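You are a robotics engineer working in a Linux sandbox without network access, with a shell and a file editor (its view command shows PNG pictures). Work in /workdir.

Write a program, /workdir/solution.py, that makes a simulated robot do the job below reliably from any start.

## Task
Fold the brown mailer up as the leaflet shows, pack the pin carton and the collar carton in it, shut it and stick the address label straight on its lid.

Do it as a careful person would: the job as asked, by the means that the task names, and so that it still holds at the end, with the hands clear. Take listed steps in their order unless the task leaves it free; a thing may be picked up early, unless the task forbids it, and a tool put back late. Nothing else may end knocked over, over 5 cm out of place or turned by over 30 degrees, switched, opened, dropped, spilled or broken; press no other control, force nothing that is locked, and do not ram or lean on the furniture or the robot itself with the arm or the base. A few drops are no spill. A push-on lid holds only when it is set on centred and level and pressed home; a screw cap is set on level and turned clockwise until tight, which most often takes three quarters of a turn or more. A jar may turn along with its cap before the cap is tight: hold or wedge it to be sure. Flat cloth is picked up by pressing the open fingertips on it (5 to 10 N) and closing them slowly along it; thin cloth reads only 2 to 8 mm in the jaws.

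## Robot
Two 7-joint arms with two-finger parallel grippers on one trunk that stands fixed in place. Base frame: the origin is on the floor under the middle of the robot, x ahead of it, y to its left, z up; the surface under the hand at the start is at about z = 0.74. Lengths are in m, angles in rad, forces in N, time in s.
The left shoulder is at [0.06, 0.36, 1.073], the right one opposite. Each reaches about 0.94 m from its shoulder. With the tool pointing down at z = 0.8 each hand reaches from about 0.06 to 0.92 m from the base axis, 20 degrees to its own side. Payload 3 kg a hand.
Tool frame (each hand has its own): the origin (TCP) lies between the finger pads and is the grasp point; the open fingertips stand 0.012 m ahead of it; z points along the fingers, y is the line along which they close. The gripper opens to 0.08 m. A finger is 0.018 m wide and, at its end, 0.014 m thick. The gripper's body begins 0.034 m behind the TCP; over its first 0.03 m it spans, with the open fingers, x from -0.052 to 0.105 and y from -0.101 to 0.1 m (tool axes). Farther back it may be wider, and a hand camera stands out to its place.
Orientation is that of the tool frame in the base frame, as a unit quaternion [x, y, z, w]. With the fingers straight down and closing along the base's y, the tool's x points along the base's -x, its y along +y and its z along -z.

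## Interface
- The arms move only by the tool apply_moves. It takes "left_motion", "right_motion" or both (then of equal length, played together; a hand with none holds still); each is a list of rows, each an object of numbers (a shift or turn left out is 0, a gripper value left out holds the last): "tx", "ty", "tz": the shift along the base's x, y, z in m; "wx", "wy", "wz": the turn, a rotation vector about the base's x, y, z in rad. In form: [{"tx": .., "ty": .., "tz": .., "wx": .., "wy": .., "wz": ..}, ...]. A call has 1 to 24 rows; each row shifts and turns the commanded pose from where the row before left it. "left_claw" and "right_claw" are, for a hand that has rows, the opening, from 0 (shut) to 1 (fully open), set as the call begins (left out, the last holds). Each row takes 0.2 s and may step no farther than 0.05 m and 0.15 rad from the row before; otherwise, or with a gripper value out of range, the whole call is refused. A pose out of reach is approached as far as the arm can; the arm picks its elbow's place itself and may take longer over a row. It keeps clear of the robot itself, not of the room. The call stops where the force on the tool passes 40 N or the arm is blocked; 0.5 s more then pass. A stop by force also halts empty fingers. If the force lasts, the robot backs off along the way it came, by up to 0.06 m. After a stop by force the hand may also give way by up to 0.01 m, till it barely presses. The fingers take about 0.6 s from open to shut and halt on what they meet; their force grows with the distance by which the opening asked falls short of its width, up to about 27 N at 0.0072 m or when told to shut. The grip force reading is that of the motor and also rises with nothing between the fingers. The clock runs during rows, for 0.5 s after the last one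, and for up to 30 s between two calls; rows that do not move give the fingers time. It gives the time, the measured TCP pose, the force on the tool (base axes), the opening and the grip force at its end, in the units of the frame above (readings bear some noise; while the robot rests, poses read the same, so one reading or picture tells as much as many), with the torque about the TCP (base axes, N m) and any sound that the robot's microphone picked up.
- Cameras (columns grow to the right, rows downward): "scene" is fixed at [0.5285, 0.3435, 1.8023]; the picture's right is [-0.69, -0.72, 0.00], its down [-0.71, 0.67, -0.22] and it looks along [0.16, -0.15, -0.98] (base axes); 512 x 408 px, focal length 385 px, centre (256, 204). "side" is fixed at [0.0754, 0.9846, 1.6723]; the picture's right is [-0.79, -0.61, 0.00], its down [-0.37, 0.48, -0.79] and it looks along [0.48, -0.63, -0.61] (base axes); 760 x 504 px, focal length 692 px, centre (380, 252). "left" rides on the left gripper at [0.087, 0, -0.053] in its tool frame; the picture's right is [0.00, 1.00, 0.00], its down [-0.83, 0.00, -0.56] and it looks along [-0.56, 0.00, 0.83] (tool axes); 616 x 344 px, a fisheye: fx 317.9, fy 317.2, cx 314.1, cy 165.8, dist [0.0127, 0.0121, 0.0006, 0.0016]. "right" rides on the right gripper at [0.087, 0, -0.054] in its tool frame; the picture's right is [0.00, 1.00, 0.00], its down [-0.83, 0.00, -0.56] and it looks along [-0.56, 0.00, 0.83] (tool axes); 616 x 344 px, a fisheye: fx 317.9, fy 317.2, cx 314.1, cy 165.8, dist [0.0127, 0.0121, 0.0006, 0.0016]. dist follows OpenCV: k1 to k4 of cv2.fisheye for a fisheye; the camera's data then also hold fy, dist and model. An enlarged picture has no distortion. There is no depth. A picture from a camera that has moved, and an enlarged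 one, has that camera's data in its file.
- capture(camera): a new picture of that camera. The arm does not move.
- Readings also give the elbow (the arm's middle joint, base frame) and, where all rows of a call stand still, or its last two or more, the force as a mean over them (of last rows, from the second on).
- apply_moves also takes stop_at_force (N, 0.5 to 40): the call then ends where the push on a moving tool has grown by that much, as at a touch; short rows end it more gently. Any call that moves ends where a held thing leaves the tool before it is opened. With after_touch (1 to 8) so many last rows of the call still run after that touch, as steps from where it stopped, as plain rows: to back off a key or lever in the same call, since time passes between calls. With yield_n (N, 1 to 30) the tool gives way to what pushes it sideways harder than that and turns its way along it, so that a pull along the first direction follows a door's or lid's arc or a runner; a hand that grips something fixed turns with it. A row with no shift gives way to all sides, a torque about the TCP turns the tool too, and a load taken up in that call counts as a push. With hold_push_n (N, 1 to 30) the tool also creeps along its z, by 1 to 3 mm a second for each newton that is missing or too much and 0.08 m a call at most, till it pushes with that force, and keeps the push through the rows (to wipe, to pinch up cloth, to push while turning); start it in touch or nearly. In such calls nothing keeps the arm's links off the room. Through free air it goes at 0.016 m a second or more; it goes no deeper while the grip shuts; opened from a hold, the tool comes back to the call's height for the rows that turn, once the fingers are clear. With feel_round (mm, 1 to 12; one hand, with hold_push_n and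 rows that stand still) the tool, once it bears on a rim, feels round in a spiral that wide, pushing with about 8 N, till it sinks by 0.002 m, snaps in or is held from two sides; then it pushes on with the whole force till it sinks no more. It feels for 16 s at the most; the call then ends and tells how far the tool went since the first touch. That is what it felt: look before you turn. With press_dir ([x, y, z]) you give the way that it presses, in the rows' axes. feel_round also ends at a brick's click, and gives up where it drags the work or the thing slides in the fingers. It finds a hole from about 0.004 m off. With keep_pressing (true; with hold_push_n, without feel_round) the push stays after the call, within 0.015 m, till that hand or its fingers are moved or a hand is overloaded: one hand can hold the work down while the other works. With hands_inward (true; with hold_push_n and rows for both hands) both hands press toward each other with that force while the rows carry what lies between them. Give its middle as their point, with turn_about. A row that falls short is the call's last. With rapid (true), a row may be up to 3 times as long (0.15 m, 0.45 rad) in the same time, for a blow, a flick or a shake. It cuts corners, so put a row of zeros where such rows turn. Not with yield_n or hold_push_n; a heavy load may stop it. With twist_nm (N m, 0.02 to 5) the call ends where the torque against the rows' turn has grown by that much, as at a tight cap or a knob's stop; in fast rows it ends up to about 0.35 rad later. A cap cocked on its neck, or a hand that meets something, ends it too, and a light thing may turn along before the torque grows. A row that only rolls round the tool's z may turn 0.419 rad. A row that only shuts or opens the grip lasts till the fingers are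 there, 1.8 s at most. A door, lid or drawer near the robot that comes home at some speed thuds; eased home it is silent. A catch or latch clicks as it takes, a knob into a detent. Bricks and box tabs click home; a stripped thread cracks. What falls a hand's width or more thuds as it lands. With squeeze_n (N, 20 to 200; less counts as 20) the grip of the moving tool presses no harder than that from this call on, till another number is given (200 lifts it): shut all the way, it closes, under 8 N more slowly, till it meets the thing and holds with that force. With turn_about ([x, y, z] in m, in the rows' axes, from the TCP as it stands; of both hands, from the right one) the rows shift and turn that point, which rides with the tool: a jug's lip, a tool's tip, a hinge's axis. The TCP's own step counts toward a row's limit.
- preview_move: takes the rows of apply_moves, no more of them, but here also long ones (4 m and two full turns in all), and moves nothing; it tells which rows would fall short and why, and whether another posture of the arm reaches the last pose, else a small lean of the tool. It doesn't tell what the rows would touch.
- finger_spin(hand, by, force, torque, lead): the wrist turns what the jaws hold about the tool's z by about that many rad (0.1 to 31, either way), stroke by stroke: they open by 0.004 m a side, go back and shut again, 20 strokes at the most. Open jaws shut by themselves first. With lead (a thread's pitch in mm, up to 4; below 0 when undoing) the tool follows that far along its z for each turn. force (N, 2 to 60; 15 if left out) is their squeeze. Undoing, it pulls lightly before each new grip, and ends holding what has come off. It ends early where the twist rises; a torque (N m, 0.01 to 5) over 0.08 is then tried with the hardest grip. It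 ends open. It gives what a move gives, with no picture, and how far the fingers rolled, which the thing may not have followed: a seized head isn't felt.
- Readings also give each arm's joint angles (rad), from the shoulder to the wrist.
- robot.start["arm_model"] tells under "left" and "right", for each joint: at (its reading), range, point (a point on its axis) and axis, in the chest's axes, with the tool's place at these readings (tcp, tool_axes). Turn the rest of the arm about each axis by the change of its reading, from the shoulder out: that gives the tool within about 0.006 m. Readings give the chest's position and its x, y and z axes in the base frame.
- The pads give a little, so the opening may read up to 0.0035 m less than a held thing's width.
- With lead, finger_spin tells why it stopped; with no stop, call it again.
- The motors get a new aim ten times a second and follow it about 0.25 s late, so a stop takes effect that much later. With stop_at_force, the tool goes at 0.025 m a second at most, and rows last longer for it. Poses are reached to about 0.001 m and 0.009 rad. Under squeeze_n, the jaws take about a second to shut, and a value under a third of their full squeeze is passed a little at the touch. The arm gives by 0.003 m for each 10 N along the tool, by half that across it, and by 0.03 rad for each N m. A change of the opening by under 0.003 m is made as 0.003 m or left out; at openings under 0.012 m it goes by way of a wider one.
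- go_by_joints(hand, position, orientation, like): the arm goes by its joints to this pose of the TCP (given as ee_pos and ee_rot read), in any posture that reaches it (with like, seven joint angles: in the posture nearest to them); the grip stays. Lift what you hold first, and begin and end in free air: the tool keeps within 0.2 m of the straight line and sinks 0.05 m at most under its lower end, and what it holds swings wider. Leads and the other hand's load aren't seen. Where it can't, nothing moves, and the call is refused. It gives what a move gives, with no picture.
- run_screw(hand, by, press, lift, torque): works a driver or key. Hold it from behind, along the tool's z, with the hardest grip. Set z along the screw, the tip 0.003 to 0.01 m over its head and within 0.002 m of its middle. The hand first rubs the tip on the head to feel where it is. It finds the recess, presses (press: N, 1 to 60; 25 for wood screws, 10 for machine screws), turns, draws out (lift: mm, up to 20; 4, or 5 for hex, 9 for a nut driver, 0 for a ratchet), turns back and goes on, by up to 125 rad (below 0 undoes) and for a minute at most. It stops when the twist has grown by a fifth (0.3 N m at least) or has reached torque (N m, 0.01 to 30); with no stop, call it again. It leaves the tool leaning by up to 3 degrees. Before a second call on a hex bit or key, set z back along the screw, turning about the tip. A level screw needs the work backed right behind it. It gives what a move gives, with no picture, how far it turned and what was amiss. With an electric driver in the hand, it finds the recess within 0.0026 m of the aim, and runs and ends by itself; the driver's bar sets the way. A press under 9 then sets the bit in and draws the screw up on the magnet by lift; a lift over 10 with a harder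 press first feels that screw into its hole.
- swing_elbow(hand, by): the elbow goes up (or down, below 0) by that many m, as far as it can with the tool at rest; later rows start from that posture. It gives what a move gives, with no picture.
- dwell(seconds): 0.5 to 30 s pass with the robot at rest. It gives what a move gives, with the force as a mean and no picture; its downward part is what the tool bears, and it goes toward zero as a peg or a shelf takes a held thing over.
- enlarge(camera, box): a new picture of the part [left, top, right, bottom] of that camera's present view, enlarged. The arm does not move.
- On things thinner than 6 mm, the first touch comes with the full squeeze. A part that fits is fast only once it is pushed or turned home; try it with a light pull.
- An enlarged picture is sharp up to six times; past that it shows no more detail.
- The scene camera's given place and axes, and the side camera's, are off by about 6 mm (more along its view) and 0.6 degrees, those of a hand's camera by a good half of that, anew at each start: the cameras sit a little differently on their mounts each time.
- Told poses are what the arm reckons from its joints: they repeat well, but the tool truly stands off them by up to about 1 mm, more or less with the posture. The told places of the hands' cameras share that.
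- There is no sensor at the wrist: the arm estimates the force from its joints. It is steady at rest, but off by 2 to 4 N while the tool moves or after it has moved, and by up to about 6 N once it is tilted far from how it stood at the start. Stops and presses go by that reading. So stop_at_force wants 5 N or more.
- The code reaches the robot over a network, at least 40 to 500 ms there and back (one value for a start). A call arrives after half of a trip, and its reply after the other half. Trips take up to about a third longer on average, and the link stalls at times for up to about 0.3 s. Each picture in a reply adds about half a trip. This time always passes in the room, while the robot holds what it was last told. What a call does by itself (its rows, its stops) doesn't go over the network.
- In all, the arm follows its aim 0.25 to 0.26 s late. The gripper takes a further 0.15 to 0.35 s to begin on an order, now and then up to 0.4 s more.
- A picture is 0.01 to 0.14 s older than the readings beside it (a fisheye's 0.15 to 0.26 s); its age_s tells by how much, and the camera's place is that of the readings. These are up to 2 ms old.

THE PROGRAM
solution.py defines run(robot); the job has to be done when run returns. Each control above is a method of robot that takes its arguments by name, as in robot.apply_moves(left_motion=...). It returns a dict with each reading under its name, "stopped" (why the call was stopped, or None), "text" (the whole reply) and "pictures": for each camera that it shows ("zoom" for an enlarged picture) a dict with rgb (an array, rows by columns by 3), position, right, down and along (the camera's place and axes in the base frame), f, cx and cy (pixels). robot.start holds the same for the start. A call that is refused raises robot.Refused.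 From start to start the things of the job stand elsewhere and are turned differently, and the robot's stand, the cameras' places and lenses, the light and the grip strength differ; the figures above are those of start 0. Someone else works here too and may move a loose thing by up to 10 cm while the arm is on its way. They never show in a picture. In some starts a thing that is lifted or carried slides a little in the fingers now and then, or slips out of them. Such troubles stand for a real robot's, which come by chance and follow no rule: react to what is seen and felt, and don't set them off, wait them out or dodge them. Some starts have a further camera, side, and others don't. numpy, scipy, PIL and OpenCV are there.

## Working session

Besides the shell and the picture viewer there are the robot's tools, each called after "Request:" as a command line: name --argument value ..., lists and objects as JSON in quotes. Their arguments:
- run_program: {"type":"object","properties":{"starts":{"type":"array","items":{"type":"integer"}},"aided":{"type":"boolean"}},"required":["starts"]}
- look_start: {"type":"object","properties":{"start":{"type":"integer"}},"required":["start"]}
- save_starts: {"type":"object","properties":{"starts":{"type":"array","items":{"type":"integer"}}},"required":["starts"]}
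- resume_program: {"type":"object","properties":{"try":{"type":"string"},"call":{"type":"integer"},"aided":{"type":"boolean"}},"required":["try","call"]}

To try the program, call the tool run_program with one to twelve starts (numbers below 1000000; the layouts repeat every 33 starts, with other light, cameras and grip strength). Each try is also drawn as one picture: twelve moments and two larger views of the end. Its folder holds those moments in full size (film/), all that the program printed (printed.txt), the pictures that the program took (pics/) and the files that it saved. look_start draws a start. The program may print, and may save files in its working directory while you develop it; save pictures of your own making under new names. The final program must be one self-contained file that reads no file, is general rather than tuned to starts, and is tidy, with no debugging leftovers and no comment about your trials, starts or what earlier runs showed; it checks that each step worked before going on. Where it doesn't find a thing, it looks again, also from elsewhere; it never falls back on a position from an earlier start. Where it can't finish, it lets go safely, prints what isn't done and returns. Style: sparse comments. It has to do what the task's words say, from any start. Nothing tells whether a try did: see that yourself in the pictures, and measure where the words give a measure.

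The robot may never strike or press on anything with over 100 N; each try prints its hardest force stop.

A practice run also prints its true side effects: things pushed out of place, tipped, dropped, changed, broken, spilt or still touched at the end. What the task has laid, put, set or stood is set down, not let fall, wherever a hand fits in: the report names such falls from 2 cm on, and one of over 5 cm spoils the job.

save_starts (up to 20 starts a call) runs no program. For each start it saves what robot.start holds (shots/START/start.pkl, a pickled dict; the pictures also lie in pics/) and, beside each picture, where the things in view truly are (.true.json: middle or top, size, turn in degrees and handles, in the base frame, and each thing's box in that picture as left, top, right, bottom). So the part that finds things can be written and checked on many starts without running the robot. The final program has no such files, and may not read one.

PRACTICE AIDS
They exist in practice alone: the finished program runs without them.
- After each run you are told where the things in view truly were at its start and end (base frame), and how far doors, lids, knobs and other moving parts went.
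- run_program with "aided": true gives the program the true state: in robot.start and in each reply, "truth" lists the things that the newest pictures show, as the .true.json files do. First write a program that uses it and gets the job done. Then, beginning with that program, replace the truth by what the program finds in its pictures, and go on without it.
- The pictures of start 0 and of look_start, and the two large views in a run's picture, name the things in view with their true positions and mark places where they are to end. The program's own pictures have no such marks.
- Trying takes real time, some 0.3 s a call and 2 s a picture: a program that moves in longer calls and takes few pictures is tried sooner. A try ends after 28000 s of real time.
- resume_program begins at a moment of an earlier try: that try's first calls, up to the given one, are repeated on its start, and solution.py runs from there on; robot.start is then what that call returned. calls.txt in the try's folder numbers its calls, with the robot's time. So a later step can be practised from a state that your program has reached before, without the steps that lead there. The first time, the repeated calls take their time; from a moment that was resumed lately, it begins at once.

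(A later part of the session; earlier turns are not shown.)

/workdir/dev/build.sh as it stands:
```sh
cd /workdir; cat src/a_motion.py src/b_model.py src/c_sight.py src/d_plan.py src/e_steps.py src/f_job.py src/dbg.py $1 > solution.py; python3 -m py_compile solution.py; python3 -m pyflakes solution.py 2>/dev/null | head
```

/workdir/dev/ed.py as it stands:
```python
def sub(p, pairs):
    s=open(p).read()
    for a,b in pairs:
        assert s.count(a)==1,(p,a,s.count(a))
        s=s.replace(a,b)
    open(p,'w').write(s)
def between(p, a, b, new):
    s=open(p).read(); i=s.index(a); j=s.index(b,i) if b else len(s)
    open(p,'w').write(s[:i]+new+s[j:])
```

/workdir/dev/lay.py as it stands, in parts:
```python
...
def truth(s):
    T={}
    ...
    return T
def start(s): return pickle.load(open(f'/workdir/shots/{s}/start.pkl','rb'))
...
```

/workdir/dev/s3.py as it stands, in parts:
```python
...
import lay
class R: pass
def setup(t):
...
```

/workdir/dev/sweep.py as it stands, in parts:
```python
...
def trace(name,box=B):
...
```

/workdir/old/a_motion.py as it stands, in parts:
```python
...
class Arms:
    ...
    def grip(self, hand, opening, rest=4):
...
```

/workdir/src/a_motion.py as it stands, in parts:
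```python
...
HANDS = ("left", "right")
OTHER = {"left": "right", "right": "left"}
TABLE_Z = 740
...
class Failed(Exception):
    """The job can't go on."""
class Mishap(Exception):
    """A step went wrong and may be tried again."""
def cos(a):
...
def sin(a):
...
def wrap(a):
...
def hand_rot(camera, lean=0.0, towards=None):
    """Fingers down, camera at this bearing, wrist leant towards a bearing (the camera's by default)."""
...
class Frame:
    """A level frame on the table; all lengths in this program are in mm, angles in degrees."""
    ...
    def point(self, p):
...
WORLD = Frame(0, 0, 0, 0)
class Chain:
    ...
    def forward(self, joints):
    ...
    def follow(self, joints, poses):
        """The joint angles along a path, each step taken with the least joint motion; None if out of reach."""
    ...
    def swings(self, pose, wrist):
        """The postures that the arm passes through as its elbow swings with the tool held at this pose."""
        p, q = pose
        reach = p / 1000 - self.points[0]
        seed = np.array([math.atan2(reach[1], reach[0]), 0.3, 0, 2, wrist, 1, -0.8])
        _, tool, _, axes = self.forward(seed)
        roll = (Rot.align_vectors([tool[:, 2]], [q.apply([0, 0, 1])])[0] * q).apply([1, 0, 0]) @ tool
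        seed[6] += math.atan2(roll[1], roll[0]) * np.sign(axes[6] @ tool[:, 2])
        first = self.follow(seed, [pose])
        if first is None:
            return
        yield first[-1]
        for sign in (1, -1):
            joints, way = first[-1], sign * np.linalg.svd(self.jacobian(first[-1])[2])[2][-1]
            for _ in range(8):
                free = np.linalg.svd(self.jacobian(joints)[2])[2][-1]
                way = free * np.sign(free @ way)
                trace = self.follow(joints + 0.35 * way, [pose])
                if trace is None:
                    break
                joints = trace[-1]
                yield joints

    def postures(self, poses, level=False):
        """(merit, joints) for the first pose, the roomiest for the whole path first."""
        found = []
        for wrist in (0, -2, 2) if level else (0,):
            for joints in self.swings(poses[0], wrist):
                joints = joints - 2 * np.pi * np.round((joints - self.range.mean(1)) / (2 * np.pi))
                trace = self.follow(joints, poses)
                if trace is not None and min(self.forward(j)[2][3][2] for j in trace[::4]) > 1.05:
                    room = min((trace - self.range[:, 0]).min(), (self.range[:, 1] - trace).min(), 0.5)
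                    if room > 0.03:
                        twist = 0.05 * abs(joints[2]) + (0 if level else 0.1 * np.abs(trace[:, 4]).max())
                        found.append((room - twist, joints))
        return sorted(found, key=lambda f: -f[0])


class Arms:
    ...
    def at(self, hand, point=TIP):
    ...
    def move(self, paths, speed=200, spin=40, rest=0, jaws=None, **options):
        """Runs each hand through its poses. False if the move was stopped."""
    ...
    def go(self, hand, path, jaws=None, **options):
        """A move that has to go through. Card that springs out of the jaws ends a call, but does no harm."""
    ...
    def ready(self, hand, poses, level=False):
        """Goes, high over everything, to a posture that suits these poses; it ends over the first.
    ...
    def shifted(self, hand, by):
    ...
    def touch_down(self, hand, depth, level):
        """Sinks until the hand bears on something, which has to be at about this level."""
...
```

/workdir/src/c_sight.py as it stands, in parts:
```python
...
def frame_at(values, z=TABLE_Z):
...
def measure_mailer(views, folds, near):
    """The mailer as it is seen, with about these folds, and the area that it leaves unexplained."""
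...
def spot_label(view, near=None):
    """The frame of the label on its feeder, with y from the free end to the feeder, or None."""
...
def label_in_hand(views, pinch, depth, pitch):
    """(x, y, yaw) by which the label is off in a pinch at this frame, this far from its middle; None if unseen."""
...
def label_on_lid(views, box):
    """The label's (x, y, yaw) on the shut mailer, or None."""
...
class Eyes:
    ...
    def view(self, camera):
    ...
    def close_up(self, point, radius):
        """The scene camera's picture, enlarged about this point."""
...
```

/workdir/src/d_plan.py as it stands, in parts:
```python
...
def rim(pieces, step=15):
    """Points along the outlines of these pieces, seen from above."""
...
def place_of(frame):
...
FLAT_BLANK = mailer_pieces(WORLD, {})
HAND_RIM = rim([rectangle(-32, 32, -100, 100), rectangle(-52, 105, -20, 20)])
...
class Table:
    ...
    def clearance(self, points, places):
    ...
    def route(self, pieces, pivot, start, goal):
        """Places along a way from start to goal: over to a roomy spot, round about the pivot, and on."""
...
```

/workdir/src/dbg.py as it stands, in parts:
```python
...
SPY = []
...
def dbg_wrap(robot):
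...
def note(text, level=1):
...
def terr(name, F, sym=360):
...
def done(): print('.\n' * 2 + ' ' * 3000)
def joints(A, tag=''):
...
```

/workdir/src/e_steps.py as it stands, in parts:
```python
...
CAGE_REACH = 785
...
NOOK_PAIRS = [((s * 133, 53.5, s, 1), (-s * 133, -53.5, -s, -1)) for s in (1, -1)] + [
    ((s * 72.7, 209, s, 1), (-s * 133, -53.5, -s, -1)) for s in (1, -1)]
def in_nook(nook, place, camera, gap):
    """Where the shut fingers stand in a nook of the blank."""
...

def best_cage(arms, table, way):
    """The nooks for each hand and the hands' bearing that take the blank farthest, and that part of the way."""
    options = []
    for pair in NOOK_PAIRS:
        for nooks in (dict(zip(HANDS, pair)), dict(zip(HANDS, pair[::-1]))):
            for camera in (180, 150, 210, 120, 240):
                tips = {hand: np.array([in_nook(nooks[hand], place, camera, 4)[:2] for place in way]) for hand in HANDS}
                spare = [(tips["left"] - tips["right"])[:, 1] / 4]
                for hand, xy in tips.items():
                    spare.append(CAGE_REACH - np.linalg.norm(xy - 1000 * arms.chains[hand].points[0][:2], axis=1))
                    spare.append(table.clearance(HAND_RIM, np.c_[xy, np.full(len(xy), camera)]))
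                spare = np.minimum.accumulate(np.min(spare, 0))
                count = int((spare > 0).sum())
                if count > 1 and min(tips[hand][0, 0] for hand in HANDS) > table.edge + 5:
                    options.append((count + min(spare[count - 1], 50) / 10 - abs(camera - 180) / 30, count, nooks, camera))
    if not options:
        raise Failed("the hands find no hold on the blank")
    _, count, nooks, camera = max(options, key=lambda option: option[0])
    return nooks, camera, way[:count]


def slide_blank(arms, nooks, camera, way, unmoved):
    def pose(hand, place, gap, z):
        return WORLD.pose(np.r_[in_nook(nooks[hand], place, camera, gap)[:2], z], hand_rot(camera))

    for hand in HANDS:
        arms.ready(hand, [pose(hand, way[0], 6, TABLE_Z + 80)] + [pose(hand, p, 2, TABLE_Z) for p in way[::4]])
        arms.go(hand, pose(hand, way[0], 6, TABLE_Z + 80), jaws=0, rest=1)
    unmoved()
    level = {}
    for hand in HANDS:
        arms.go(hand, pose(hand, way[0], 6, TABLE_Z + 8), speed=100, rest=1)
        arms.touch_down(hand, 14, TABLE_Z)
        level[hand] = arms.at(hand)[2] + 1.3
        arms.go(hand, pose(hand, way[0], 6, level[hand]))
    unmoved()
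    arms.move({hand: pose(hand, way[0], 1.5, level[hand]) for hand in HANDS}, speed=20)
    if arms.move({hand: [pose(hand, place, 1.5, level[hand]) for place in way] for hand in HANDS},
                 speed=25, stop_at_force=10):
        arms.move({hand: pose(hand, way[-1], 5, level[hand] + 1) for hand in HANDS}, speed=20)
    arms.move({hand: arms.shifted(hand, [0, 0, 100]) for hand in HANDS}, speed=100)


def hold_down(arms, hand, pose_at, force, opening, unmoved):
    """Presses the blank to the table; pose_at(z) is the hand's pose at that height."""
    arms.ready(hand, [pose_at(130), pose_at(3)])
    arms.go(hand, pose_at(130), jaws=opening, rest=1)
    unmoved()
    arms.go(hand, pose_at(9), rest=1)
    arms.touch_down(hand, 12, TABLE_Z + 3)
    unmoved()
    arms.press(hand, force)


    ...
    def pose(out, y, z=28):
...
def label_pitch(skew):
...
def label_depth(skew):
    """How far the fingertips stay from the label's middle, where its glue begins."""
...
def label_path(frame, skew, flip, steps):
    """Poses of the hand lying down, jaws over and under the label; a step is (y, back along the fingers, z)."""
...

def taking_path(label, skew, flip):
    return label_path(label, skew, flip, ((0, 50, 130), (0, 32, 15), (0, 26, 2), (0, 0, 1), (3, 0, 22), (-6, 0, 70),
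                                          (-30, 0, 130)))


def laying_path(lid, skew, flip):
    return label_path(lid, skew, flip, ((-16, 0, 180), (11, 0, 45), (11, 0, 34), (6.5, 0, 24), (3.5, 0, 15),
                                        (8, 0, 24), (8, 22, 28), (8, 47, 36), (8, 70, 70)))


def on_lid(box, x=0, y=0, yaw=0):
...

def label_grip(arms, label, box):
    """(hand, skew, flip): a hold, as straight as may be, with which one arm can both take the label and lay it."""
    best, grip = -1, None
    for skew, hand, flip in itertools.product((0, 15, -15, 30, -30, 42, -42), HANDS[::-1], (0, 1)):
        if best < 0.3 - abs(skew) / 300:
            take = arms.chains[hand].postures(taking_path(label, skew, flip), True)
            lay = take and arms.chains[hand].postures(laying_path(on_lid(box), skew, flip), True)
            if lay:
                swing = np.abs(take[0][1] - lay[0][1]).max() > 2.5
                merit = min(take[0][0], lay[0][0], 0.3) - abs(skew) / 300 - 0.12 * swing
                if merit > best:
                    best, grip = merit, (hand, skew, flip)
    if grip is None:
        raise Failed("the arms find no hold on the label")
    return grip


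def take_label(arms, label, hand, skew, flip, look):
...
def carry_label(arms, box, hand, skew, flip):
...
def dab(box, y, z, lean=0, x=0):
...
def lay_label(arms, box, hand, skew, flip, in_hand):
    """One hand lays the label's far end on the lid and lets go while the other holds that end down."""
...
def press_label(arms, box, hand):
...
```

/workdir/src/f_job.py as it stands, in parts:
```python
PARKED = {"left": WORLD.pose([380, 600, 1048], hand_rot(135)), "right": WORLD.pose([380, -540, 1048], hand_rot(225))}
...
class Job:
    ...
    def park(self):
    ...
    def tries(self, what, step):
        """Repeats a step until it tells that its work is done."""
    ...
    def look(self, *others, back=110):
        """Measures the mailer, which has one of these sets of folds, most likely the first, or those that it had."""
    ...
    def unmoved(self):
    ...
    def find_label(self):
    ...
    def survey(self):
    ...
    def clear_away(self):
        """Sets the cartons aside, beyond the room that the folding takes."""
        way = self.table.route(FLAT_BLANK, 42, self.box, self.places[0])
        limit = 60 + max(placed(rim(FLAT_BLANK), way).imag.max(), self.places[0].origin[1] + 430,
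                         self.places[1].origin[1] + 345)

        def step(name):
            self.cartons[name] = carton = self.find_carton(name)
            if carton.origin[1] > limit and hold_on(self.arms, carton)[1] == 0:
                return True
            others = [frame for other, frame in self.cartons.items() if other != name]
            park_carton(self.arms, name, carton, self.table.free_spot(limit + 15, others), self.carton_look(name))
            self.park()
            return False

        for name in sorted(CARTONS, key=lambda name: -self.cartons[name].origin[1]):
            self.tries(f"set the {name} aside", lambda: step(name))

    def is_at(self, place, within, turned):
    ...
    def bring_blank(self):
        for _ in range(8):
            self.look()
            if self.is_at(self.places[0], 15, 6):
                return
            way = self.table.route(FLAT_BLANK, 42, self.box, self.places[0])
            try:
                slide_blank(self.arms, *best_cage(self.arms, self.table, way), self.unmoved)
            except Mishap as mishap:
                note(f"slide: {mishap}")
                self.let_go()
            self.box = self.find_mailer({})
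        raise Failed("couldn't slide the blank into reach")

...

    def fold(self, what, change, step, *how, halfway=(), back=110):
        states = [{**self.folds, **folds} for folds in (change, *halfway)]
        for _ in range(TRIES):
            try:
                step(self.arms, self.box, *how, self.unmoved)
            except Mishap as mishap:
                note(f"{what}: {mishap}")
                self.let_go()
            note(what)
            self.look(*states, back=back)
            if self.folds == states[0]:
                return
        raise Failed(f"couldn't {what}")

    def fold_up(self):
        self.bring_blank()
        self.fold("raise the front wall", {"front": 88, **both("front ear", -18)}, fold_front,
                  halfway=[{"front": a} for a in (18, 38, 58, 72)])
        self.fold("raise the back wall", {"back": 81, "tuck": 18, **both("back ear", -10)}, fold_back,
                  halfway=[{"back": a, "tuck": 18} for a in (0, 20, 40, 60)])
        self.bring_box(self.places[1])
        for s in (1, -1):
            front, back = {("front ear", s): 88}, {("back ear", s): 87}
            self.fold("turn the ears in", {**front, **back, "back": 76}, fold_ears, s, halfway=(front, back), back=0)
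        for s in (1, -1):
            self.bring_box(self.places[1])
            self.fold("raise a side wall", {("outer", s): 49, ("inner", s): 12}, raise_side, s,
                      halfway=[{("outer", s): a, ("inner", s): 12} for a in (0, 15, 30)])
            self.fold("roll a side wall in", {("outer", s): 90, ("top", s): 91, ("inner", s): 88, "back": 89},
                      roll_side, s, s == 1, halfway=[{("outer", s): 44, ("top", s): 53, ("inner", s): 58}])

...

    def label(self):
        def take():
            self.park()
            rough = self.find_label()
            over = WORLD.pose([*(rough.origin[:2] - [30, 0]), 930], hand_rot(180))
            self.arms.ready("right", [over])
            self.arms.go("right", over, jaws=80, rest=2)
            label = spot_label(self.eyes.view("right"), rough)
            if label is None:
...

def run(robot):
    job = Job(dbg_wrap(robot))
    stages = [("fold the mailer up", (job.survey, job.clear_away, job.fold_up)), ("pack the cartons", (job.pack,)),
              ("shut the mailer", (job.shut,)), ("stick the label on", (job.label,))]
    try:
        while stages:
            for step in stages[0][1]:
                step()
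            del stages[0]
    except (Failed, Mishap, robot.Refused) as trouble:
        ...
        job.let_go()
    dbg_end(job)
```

View /workdir/dev/a.png

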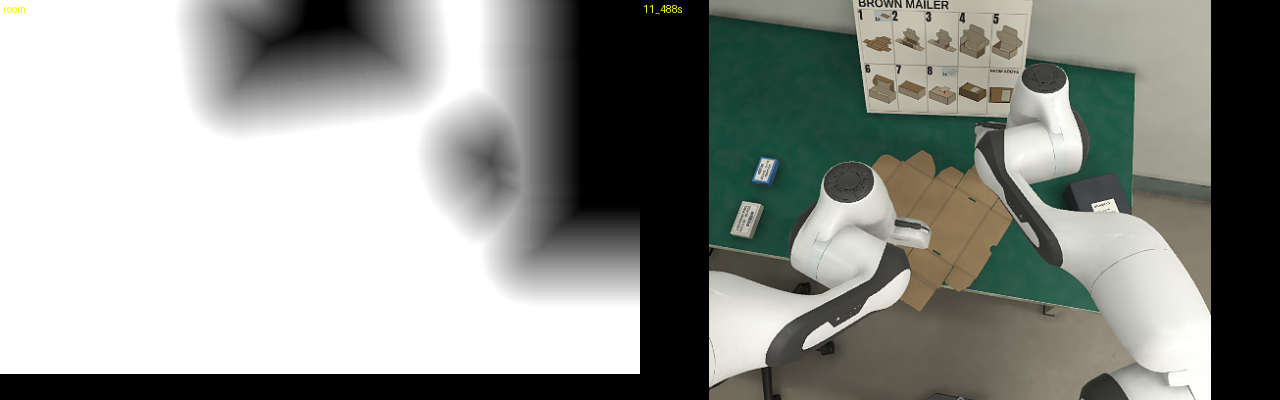

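```bash
cd /workdir; python3 - <<'E'
import sys; sys.path.insert(0,'dev')
from ed import *
sub('src/e_steps.py',[('''                if count > 1 and min(tips[hand][0, 0] for hand in HANDS) > table.edge + 5:
                    options.append((count + min(spare[count - 1], 50) / 10 - abs(camera - 180) / 30, count, nooks, camera))
''','''                overhang = max(table.edge + 10 - min(tips[hand][0, 0] for hand in HANDS), 0)
                if count > 1 and overhang < 70:
                    merit = min(spare[count - 1], 50) / 10 - abs(camera - 180) / 30 - 4 * (overhang > 0)
                    options.append((count + merit * min(count / 12, 1), count, nooks, camera))
'''),('def slide_blank(arms, nooks, camera, way, unmoved):','def slide_blank(arms, nooks, camera, way, edge, unmoved):'),
('''    for hand in HANDS:
        arms.go(hand, pose(hand, way[0], 6, TABLE_Z + 8), speed=100, rest=1)
        arms.touch_down(hand, 14, TABLE_Z)
        level[hand] = arms.at(hand)[2] + 1.3
''','''    for hand in sorted(HANDS, key=lambda hand: -arms.at(hand)[0]):
        arms.go(hand, pose(hand, way[0], 6, TABLE_Z + 8), speed=100, rest=1)
        if level and arms.at(hand)[0] < edge + 10:
            level[hand] = level[OTHER[hand]] + 0.2
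        else:
            arms.touch_down(hand, 14, TABLE_Z)
            level[hand] = arms.at(hand)[2] + 1.3
''')])
sub('src/f_job.py',[('self.table, way), self.unmoved)','self.table, way), self.table.edge, self.unmoved)')])
E
bash dev/build.sh; cat > dev/s4.py <<'E'
import sys,glob; sys.path.insert(0,'/workdir/dev')
from s3 import *
runs={}
for d in sorted(glob.glob('/workdir/runs/05[0-9]_start*/survey.pkl')+glob.glob('/workdir/runs/0[6-9][0-9]_start*/survey.pkl')):
    t=d.split('/')[-2]; runs[int(t.split('start')[1])%33]=t
rng=np.random.default_rng(0); N=int(sys.argv[1])
for s,t in sorted(runs.items()):
    S,T,A=setup(t); goal=frame_at(S['places'][0]); out=[]
    for k in range(N):
        p=np.array(S['box'],float)
        while k:
            p=np.array(S['box'],float)+np.r_[rng.uniform(-70,70,2),rng.uniform(-180,180)]
            if T.clearance(rim(FLAT_BLANK),p)>0 and frame_at(p).point([0,42,0])[0]>T.edge+80: break
        p0=p.copy()
        for i in range(9):
            if np.linalg.norm(p[:2]-goal.origin[:2])<15 and abs(wrap(p[2]-goal.yaw))<6: out.append(str(i)); break
            try: p=best_cage(A,T,T.route(FLAT_BLANK,42,frame_at(p),goal))[2][-1]
            except Failed: out.append(f'F{p0.round()}->{p.round()}'); break
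        else: out.append(f'X{p0.round()}->{p.round()}')
    print(s,T.edge,S['places'][0],' '.join(out),flush=True)
E
timeout 550 python3 dev/s4.py 12
```

```text
1 302.0 [480.  60.   0.] 1 1 1 1 1 1 2 1 1 1 1 1
3 500.0 [678.  90.   0.] 2 3 1 2 2 1 1 2 X[670.  83. -32.]->[674.  81. -25.] 1 1 2
8 350.0 [528.  80.   0.] 1 1 2 2 1 1 2 2 1 1 1 1
9 452.0 [630.  90.   0.] 1 2 1 2 2 2 1 2 2 1 2 2
13 350.0 [528.  60.   0.] 1 1 1 1 1 1 1 1 1 1 1 1
16 347.0 [517. 130.   0.] 1 2 1 1 1 1 1 1 2 1 1 1
17 500.0 [678.  60.   0.] 1 2 2 1 2 1 2 2 2 1 2 F[720.  36. 183.]->[720.  36. 183.]
20 395.0 [573.  60.   0.] 2 1 1 1 1 1 1 1 1 1 1 1
22 398.0 [568. 180.   0.] 2 2 2 2 1 2 1 1 2 F[668. 184. 145.]->[668. 184. 145.] 2 1
24 395.0 [573. 100.   0.] 1 2 2 2 1 2 1 2 2 2 2 2
30 452.0 [630. 210.   0.] 2 1 2 1 1 2 2 2 1 2 X[630. 225. -51.]->[636. 219. -39.] 2
```

```bash
cd /workdir; python3 - <<'E'
import sys; sys.path.insert(0,'dev')
from ed import *
between('src/e_steps.py','def best_cage(','def hold_down(','''def best_cage(arms, table, way):
    """(merit, the nook and bearing for each hand, the part of the way) for the hold that takes the blank farthest."""
    def merit(spare):
        spare = np.minimum.accumulate(spare)
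        count = int((spare > 0).sum())
        return count + min(spare[count - 1], 50) / 10 * min(count / 12, 1), count

    def hold(hand, nook):
        options = []
        for camera in range(90, 271, 30):
            tips = np.array([in_nook(nook, place, camera, 4)[:2] for place in way])
            spare = np.minimum(CAGE_REACH - np.linalg.norm(tips - 1000 * arms.chains[hand].points[0][:2], axis=1),
                               table.clearance(HAND_RIM, np.c_[tips, np.full(len(tips), camera)]))
            options.append((merit(spare)[0] - abs(camera - 180) / 50, camera, tips, spare))
        return max(options, key=lambda option: option[0])[1:]

    best = (0, None, way[:1])
    for nooks in NOOK_PAIRS + [pair[::-1] for pair in NOOK_PAIRS]:
        cameras, (left, right), spares = zip(*map(hold, HANDS, nooks))
        value, count = merit(np.min([*spares, (left - right)[:, 1] / 4], 0))
        overhang = table.edge + 10 - min(left[0, 0], right[0, 0])
        value -= min(count / 3, 4) * (overhang > 0)
        if count > 1 and overhang < 70 and value > best[0]:
            best = value, dict(zip(HANDS, zip(nooks, cameras))), way[:count]
    return best


def next_slide(arms, table, blank, goal):
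    """The holds and the way of the next slide: towards the goal or, where the arms can't go on, a step aside."""
    def onward(start):
        way = table.route(FLAT_BLANK, 42, start, goal)
        merit, holds, part = best_cage(arms, table, way)
        return merit + 20 * (len(part) == len(way)), holds, part

    options = [onward(blank)]
    if options[0][0] < 5:
        for bearing in range(0, 360, 45):
            way = place_of(blank) + np.outer(np.arange(0, 80, 12), [cos(bearing), sin(bearing), 0])
            _, holds, part = best_cage(arms, table, way)
            end = frame_at(part[-1])
            if holds and table.clearance(rim(FLAT_BLANK), part[-1]) > 0 and end.point([0, 42, 0])[0] > table.edge + 75:
                options.append((onward(end)[0] - 3, holds, part))
    _, holds, way = max(options, key=lambda option: option[0])
    if holds is None:
        raise Failed("the hands find no hold on the blank")
    return holds, way


def slide_blank(arms, holds, way, edge, unmoved):
    def pose(hand, place, gap, z):
        nook, camera = holds[hand]
        return WORLD.pose(np.r_[in_nook(nook, place, camera, gap)[:2], z], hand_rot(camera))

    for hand in HANDS:
        arms.ready(hand, [pose(hand, way[0], 6, TABLE_Z + 80)] + [pose(hand, p, 2, TABLE_Z) for p in way[::4]])
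        arms.go(hand, pose(hand, way[0], 6, TABLE_Z + 80), jaws=0, rest=1)
    unmoved()
    level = {}
    for hand in sorted(HANDS, key=lambda hand: -arms.at(hand)[0]):
        arms.go(hand, pose(hand, way[0], 6, TABLE_Z + 8), speed=100, rest=1)
        if level and arms.at(hand)[0] < edge + 10:
            level[hand] = level[OTHER[hand]] + 0.2
        else:
            arms.touch_down(hand, 14, TABLE_Z)
            level[hand] = arms.at(hand)[2] + 1.3
        arms.go(hand, pose(hand, way[0], 6, level[hand]))
    unmoved()
    arms.move({hand: pose(hand, way[0], 1.5, level[hand]) for hand in HANDS}, speed=20)
    if arms.move({hand: [pose(hand, place, 1.5, level[hand]) for place in way] for hand in HANDS},
                 speed=25, stop_at_force=10):
        arms.move({hand: pose(hand, way[-1], 5, level[hand] + 1) for hand in HANDS}, speed=20)
    arms.move({hand: arms.shifted(hand, [0, 0, 100]) for hand in HANDS}, speed=100)


''')
sub('src/f_job.py',[('''            way = self.table.route(FLAT_BLANK, 42, self.box, self.places[0])
            try:
                slide_blank(self.arms, *best_cage(self.arms, self.table, way), self.table.edge, self.unmoved)
''','''            holds, way = next_slide(self.arms, self.table, self.box, self.places[0])
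            note(f"slide {holds} {way[0]} {way[-1]}")
            try:
                slide_blank(self.arms, holds, way, self.table.edge, self.unmoved)
''')])
sub('dev/s4.py',[("best_cage(A,T,T.route(FLAT_BLANK,42,frame_at(p),goal))[2][-1]","next_slide(A,T,frame_at(p),goal)[1][-1]")])
E
bash dev/build.sh; time timeout 570 python3 dev/s4.py 12
```

```text
1 302.0 [480.  60.   0.] 1 1 1 1 1 1 2 1 1 1 1 1
3 500.0 [678.  90.   0.] 2 3 1 2 2 1 1 2 2 1 1 2
8 350.0 [528.  80.   0.] 1 1 2 2 1 1 2 2 1 1 1 1
9 452.0 [630.  90.   0.] 1 2 1 2 2 2 1 3 2 1 2 2
13 350.0 [528.  60.   0.] 1 1 1 1 1 1 1 1 1 1 1 1
16 347.0 [517. 130.   0.] 1 2 1 1 1 1 1 1 2 1 1 1
17 500.0 [678.  60.   0.] 1 2 2 1 2 1 2 2 2 1 2 4
20 395.0 [573.  60.   0.] 2 1 1 1 1 1 1 1 1 1 1 1
22 398.0 [568. 180.   0.] 2 2 2 2 1 2 1 1 2 F[668. 184. 145.]->[668. 184. 145.] 2 1
24 395.0 [573. 100.   0.] 1 2 2 2 1 2 1 2 2 1 1 2
30 452.0 [630. 210.   0.] 2 1 2 1 1 2 2 2 1 2 3 2
real	0m36.682s
user	0m36.761s
sys	0m0.072s
```

```bash
cd /workdir; cat dev/lab4.py; cat > dev/lab5.py <<'E'
import sys; sys.path.insert(0,'/workdir/dev')
from s3 import *
for s in map(int,sys.argv[1:]):
    T=lay.truth(s); r=R(); r.start=lay.start(s); A=Arms(r); t=T['address label']
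    L=Frame(t['centre'][0]*1000,t['centre'][1]*1000,815,t['yaw']); print(s,place_of(L))
    for hand,skew,flip in itertools.product(HANDS,(0,15,-15,30,-30,42,-42,55,-55),(0,1)):
        c=A.chains[hand]; path=taking_path(L,skew,flip); P=c.postures(path,True)
        if P:
            tr=c.follow(P[0][1],path); sh=A.chains[OTHER[hand]].points[0]
            d=min(np.linalg.norm(c.forward(j)[2][3:]-sh,axis=1).min() for j in tr[::3])
            pts=c.forward(P[0][1])[2]
            print('  ',hand[0],skew,flip,f'room {P[0][0]:.2f} n={len(P)} dsh {d:.2f}',np.round(P[0][1],2).tolist(),(1000*pts[3]).round(),(1000*pts[5]).round())
E
python3 dev/lab5.py 1 16
```

```text
import sys; sys.path.insert(0,'/workdir'); sys.path.insert(0,'/workdir/dev')
from solution import *
import lay, time
class A: pass
st=lay.start(0); A.chains={h:Chain(st,h) for h in HANDS}
for s in range(int(sys.argv[1]),33,2):
    T=lay.truth(s); c=np.array(T['address label']['centre'])*1000; L=Frame(*c,T['address label']['yaw'])
    box=Frame(550,max(0,c[1]+385),740,-87); t=time.time()
    h,k,f=label_grip(A,L,box); t=time.time()-t; ch=A.chains[h]
    tp=taking_path(L,k,f); lp=laying_path(on_lid(box),k,f)
    m1,j1=ch.postures(tp,True)[0]; m2,j2=ch.postures(lp,True)[0]; j1=ch.follow(j1,tp)[-1]
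    low=[];off=[]
    for u in np.linspace(0,1,12):
        p=tp[-1][0]+u*(lp[0][0]-tp[-1][0]); (pp,q),j=ch.brought_to(j1+u*(j2-j1),p)
        low.append(min(1000*ch.forward(j)[2][3:,2].min(),min((pp+q.apply([x,y,-34]))[2] for x in (-52,105) for y in (-100,100)))); off.append(np.linalg.norm(pp-p))
    print('%2d'%s,h[0],k,f,f'{m1:.2f} {m2:.2f} d={np.abs(j1-j2).max():.1f} low {min(low):.0f} off {max(off):.0f} {t:.0f}s',flush=True)
1 [ 436. -372.  -86.]
   l 0 0 room 0.50 n=11 dsh 0.14 [1.39, 0.93, -0.01, 1.14, -1.14, 1.24, -2.75] [ 115.   62. 1195.] [ 184. -308. 1084.]
   l 0 1 room 0.50 n=11 dsh 0.14 [1.39, 0.93, -0.01, 1.14, -1.14, 1.24, 0.39] [ 115.   62. 1195.] [ 184. -308. 1084.]
   l -15 0 room 0.50 n=12 dsh 0.20 [1.27, 0.72, 0.07, 1.5, -1.39, 0.92, -2.54] [ 135.  100. 1255.] [ 215. -247. 1090.]
   l -15 1 room 0.50 n=12 dsh 0.20 [1.27, 0.72, 0.07, 1.5, -1.39, 0.92, 0.6] [ 135.  100. 1255.] [ 215. -247. 1090.]
   l -30 0 room 0.38 n=10 dsh 0.25 [-1.25, -0.83, 2.27, 1.69, -1.18, 0.19, -2.35] [  34.   85. 1248.] [ 255. -196. 1086.]
   l -30 1 room 0.38 n=11 dsh 0.25 [-1.25, -0.83, 2.27, 1.69, -1.18, 0.19, 0.79] [  34.   85. 1248.] [ 255. -196. 1086.]
   l -42 0 room 0.32 n=17 dsh 0.24 [-1.23, -0.91, 2.17, 1.53, -2.23, -0.02, -1.23] [  32.   75. 1230.] [ 259. -226. 1120.]
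   l -42 1 room 0.11 n=16 dsh 0.26 [-1.32, -0.81, 2.3, 1.59, -2.12, 0.07, 1.69] [  52.   86. 1250.] [ 271. -211. 1116.]
   r 15 0 room -0.00 n=3 dsh 0.81 [0.53, -1.0, -1.21, 2.97, 2.73, -0.04, 1.01] [-115. -553. 1270.] [ 242. -502. 1115.]
   r 15 1 room -0.00 n=3 dsh 0.81 [0.53, -1.0, -1.21, 2.97, 2.73, -0.04, -2.13] [-115. -553. 1270.] [ 242. -502. 1115.]
   r -30 0 room 0.01 n=4 dsh 0.48 [-0.66, -1.09, 1.28, 2.95, -2.57, -0.12, 1.9] [-104. -132. 1239.] [ 256. -225. 1113.]
   r -30 1 room 0.03 n=5 dsh 0.46 [-0.67, -1.09, 1.32, 2.93, -2.67, -0.12, -1.1] [-103. -130. 1238.] [ 257. -215. 1106.]
   r 55 0 room -0.00 n=10 dsh 0.88 [0.55, -0.73, -1.42, 2.87, 0.57, 0.89, -3.28] [ -69. -535. 1316.] [ 240. -556. 1075.]
   r 55 1 room 0.15 n=49 dsh 0.82 [-0.79, -0.13, 0.02, 2.8, 1.12, 1.4, -0.54] [  89. -387. 1397.] [ 269. -561. 1095.]
16 [ 484. -216.  -73.]
   l 0 0 room 0.50 n=19 dsh 0.23 [1.24, 0.64, 0.05, 1.62, -1.18, 1.27, -2.52] [ 140.  119. 1278.] [ 236. -217. 1099.]
   l 0 1 room 0.50 n=19 dsh 0.23 [1.24, 0.64, 0.05, 1.62, -1.18, 1.27, 0.63] [ 140.  119. 1278.] [ 236. -217. 1099.]
   l 15 0 room 0.49 n=18 dsh 0.20 [1.22, 0.86, 0.12, 1.22, -1.03, 1.6, -2.68] [ 152.   81. 1217.] [ 243. -283. 1102.]
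   l 15 1 room 0.49 n=18 dsh 0.20 [1.22, 0.86, 0.12, 1.22, -1.03, 1.6, 0.46] [ 152.   81. 1217.] [ 243. -283. 1102.]
   l -15 0 room 0.40 n=11 dsh 0.29 [-0.93, -0.94, 1.97, 1.98, -0.4, 0.42, -2.83] [ -42.   95. 1235.] [ 229. -137. 1069.]
   l -15 1 room 0.40 n=11 dsh 0.29 [-0.93, -0.93, 1.97, 1.98, -0.41, 0.42, 0.31] [ -42.   95. 1235.] [ 229. -137. 1069.]
   l -30 0 room 0.40 n=23 dsh 0.33 [-1.06, -0.7, 2.04, 2.05, -1.37, 0.23, -2.08] [  10.  122. 1291.] [ 273. -101. 1103.]
   l -30 1 room 0.40 n=22 dsh 0.33 [-1.05, -0.7, 2.03, 2.05, -1.37, 0.23, 1.06] [  10.  122. 1291.] [ 273. -101. 1103.]
   l -42 0 room 0.40 n=20 dsh 0.33 [-1.09, -0.68, 2.06, 1.99, -2.23, 0.18, -1.26] [  20.  124. 1296.] [ 280. -111. 1119.]
   l -42 1 room 0.07 n=14 dsh 0.35 [-1.52, -0.4, 2.55, 2.07, -2.15, 0.43, 1.53] [  96.  170. 1337.] [ 292.  -84. 1110.]
   l -55 0 room 0.08 n=11 dsh 0.38 [1.08, 0.32, -0.05, 2.15, -2.68, 0.57, -1.29] [ 147.  206. 1348.] [ 306.  -54. 1101.]
   l -55 1 room 0.08 n=5 dsh 0.38 [1.08, 0.32, -0.05, 2.15, -2.68, 0.57, 1.85] [ 147.  206. 1348.] [ 306.  -54. 1101.]
   r 15 0 room 0.06 n=9 dsh 0.70 [0.81, -0.53, -0.68, 2.93, 2.64, 0.32, 1.72] [  26. -472. 1378.] [ 299. -332. 1133.]
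   r 15 1 room 0.06 n=19 dsh 0.70 [0.81, -0.53, -0.68, 2.93, 2.64, 0.32, -1.42] [  26. -472. 1378.] [ 299. -332. 1133.]
   r -15 0 room 0.10 n=23 dsh 0.60 [-0.42, -0.68, 1.07, 2.87, -2.68, 0.2, 1.73] [ -63. -226. 1344.] [ 264. -196. 1129.]
   r -15 1 room 0.10 n=23 dsh 0.60 [-0.42, -0.68, 1.07, 2.87, -2.68, 0.2, -1.41] [ -63. -226. 1344.] [ 264. -196. 1129.]
   r 30 0 room 0.23 n=10 dsh 0.74 [1.3, -1.02, -1.39, 2.74, 2.47, -0.09, 1.37] [  69. -634. 1251.] [ 363. -410. 1118.]
   r 30 1 room 0.23 n=41 dsh 0.74 [1.3, -1.02, -1.39, 2.74, 2.47, -0.09, -1.77] [  69. -634. 1251.] [ 363. -410. 1118.]
   r -30 0 room 0.13 n=38 dsh 0.53 [-0.51, -0.91, 1.19, 2.93, -1.58, 0.06, 0.75] [-103. -180. 1291.] [ 249. -206. 1119.]
   r -30 1 room 0.13 n=38 dsh 0.53 [-0.51, -0.91, 1.19, 2.93, -1.58, 0.06, -2.39] [-103. -180. 1291.] [ 249. -206. 1119.]
   r 42 0 room -0.03 n=1 dsh 0.76 [1.12, -0.98, -1.37, 2.98, 0.77, 0.2, -3.25] [  22. -623. 1263.] [ 288. -396. 1083.]
   r 42 1 room 0.13 n=47 dsh 0.77 [-0.19, -0.27, 0.05, 2.89, 1.59, 1.05, -0.54] [  58. -356. 1400.] [ 316. -397. 1107.]
   r -42 0 room 0.16 n=50 dsh 0.55 [0.89, -0.23, -0.06, 2.85, -1.51, 1.1, 0.54] [  70. -356. 1399.] [ 244. -160. 1107.]
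   r -42 1 room 0.16 n=50 dsh 0.55 [0.89, -0.23, -0.06, 2.85, -1.51, 1.1, -2.6] [  70. -356. 1399.] [ 244. -160. 1107.]
   r 55 0 room 0.07 n=4 dsh 0.78 [1.18, -0.87, -1.51, 2.82, 0.66, 0.58, -3.21] [  46. -612. 1281.] [ 331. -441. 1071.]
   r 55 1 room 0.24 n=51 dsh 0.79 [-0.28, -0.08, 0.03, 2.74, 1.36, 1.28, -0.49] [ 116. -374. 1394.] [ 360. -438. 1093.]
   r -55 0 room 0.28 n=44 dsh 0.51 [0.95, -0.04, -0.03, 2.69, -1.29, 1.31, 0.49] [ 103. -305. 1392.] [ 257. -102. 1093.]
   r -55 1 room 0.28 n=44 dsh 0.51 [0.95, -0.04, -0.03, 2.69, -1.29, 1.31, -2.65] [ 103. -305. 1392.] [ 257. -102. 1093.]
```

```bash
cd /workdir; python3 - <<'E'
import sys; sys.path.insert(0,'dev')
from ed import *
sub('src/a_motion.py',[('''                if trace is not None and min(self.forward(j)[2][3][2] for j in trace[::4]) > 1.05:
                    room = min((trace - self.range[:, 0]).min(), (self.range[:, 1] - trace).min(), 0.5)
                    if room > 0.03:
                        twist = 0.05 * abs(joints[2]) + (0 if level else 0.1 * np.abs(trace[:, 4]).max())
                        found.append((room - twist, joints))
''','''                if trace is None:
                    continue
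                points = np.array([self.forward(j)[2][3:] for j in trace[::4]])
                from_other = np.linalg.norm(points[..., :2] - self.points[0, :2] * [1, -1], axis=-1).min()
                room = min((trace - self.range[:, 0]).min(), (self.range[:, 1] - trace).min(), 4 * from_other - 0.7, 0.5)
                if room > 0.03 and points[:, 0, 2].min() > 1.05:
                    twist = 0.05 * abs(joints[2]) + (0 if level else 0.1 * np.abs(trace[:, 4]).max())
                    found.append((room - twist, joints))
''')])
sub('src/e_steps.py',[('def label_grip(arms, label, box):','def label_grip(arms, label, box, tried):'),
('''        if best < 0.3 - abs(skew) / 300:
''','''        cost = abs(skew) / 300 + 0.1 * sum(grip[:2] == (hand, skew) for grip in tried)
        if best < 0.3 - cost:
'''),("merit = min(take[0][0], lay[0][0], 0.3) - abs(skew) / 300 - 0.12 * swing","merit = min(take[0][0], lay[0][0], 0.3) - cost - 0.12 * swing")])
sub('dev/lab4.py',[('label_grip(A,L,box)','label_grip(A,L,box,[])')])
E
bash dev/build.sh; (python3 dev/lab4.py 0 > /tmp/a.txt &  python3 dev/lab4.py 1 > /tmp/b.txt; wait); cat /tmp/a.txt /tmp/b.txt | sort -n | grep ' l \| -42 \| 1 0\.'
```

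```text
 1 l -15 1 0.08 0.41 d=1.0 low 870 off 0 11s
 6 l 0 0 0.50 0.34 d=1.2 low 881 off 0 2s
 8 l 0 0 0.50 0.40 d=2.0 low 881 off 0 2s
 9 l 0 0 0.49 0.40 d=2.1 low 881 off 0 1s
10 l 0 0 0.50 0.36 d=1.0 low 881 off 0 2s
12 l 0 0 0.50 0.43 d=1.0 low 881 off 0 2s
13 r 15 1 0.24 0.24 d=3.6 low 877 off 0 8s
15 l 0 0 0.50 0.38 d=1.9 low 881 off 0 1s
16 l 0 0 0.22 0.33 d=1.0 low 881 off 0 7s
20 r 0 1 0.43 0.50 d=3.8 low 858 off 0 8s
21 l -15 0 0.42 0.28 d=1.3 low 877 off 0 6s
22 l 15 0 0.50 0.33 d=1.3 low 869 off 0 3s
24 r -42 0 0.39 0.42 d=2.3 low 864 off 0 11s
28 l 0 0 0.40 0.40 d=1.5 low 881 off 0 2s
30 l 15 0 0.50 0.38 d=2.0 low 870 off 0 3s
```

```bash
cd /workdir; python3 - <<'E'
import sys; sys.path.insert(0,'dev')
from ed import *
between('src/e_steps.py','def taking_path(','def laying_path(','''def taking_path(label, skew, flip):
    return label_path(label, skew, flip, ((0, 22, 130), (0, 24, 15), (0, 22, 2), (0, 0, 1), (3, 0, 22), (-6, 0, 70),
                                          (-10, 0, 130)))


''')
between('src/f_job.py','    def label(self):','def run(robot):','''    def take_label(self):
        """Gives the hold that a hand has on the label."""
        def step():
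            self.park()
            rough = self.find_label()
            over = WORLD.pose([*(rough.origin[:2] - [30, 0]), 930], hand_rot(180))
            self.arms.ready("right", [over])
            self.arms.go("right", over, jaws=80, rest=2)
            label = spot_label(self.eyes.view("right"), rough)
            if label is None:
                raise Mishap("the label isn't where it was")
            grips.append(label_grip(self.arms, label, self.box, grips))
            note(f"label {place_of(label).round(1)} err {terr('address label', label)} grip {grips[-1]}")
            take_label(self.arms, label, *grips[-1], lambda camera: spot_label(self.eyes.view(camera), label))
            return True

        grips = []
        self.tries("take the label", step)
        return grips[-1]

    def label(self):
        def views(radius):
            return [self.eyes.close_up(self.box.point([0, 0, 70]), radius), self.eyes.view(OTHER[grip[0]])]

        grip = self.take_label()
        carry_label(self.arms, self.box, *grip)
        box, misfit = measure_mailer(views(300), self.folds, self.box)
        note(f"glance {place_of(box) - place_of(self.box)} {misfit}")
        if misfit < 600 and not self.is_at(box, 4, 3):
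            self.box = box
        lay_label(self.arms, self.box, *grip, lambda *hold: label_in_hand(views(150), *hold))
        self.arms.ready(grip[0], [PARKED[grip[0]]])
        press_label(self.arms, self.box, OTHER[grip[0]])
        self.look()
        place = label_on_lid(self.views(self.box.point([0, 0, 65])), self.box)
        note(f"label on lid {place}")
        self.park()
        if place is None or abs(place[2]) > 8:
            raise Failed("the label doesn't lie straight on the lid")


''')
sub('src/f_job.py',[('''    def fold(self, what, change, step, *how, halfway=(), back=110):
        states = [{**self.folds, **folds} for folds in (change, *halfway)]
''','''    def fold(self, what, change, step, *how, halfway=(), back=110, clicks=0):
        states = [{**self.folds, **folds} for folds in (change, *halfway)]
        clicks += self.arms.clicks
'''),('''            if self.folds == states[0]:
''','''            if self.folds == states[0] and self.arms.clicks >= clicks:
'''),('''roll_side, s, s == 1, halfway=[{("outer", s): 44, ("top", s): 53, ("inner", s): 58}])''','''roll_side, s, s == 1, halfway=[{("outer", s): 44, ("top", s): 53, ("inner", s): 58}], clicks=1)''')])
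E
cat > dev/x.py <<'E'

def run(robot):
    job = Job(dbg_wrap(robot)); A = job.arms
    try:
        job.survey()
        job.box = Frame(*job.places[1].origin[:2], 770, -87)
        grip = job.take_label(); hand = grip[0]; joints(A, 'taken')
        carry_label(A, job.box, *grip); joints(A, 'carried')
        path = laying_path(on_lid(job.box), *grip[1:])
        A.go(hand, path[:2], speed=100, rest=3)
        off = label_in_hand([job.eyes.close_up(job.box.point([0, 0, 70]), 150), job.eyes.view(OTHER[hand])], Frame(*A.at(hand), job.box.yaw), label_depth(grip[1]), label_pitch(grip[1]))
        A.go(hand, path[1:5], speed=60, rest=2)
        box = job.box
        holder, aside = OTHER[hand], dab(box, 50, 60, 25, 150 * A.chains[hand].outward)
        A.ready(holder, [aside, dab(box, 33, 0, 25)])
        A.go(holder, [aside, dab(box, 50, 40, 25), dab(box, 33, 5, 25)], speed=100, jaws=16)
        A.go(hand, path[5:], speed=60)
        A.go(holder, [dab(box, 50, 40, 25), aside], speed=100)
        A.ready(hand, [PARKED[hand]])
    except (Failed, Mishap) as e: print('FAILED', e)
    note(f'end t={SPY[0].t}'); done()
E
bash dev/build.sh dev/x.py
```

```text
(no output)
```

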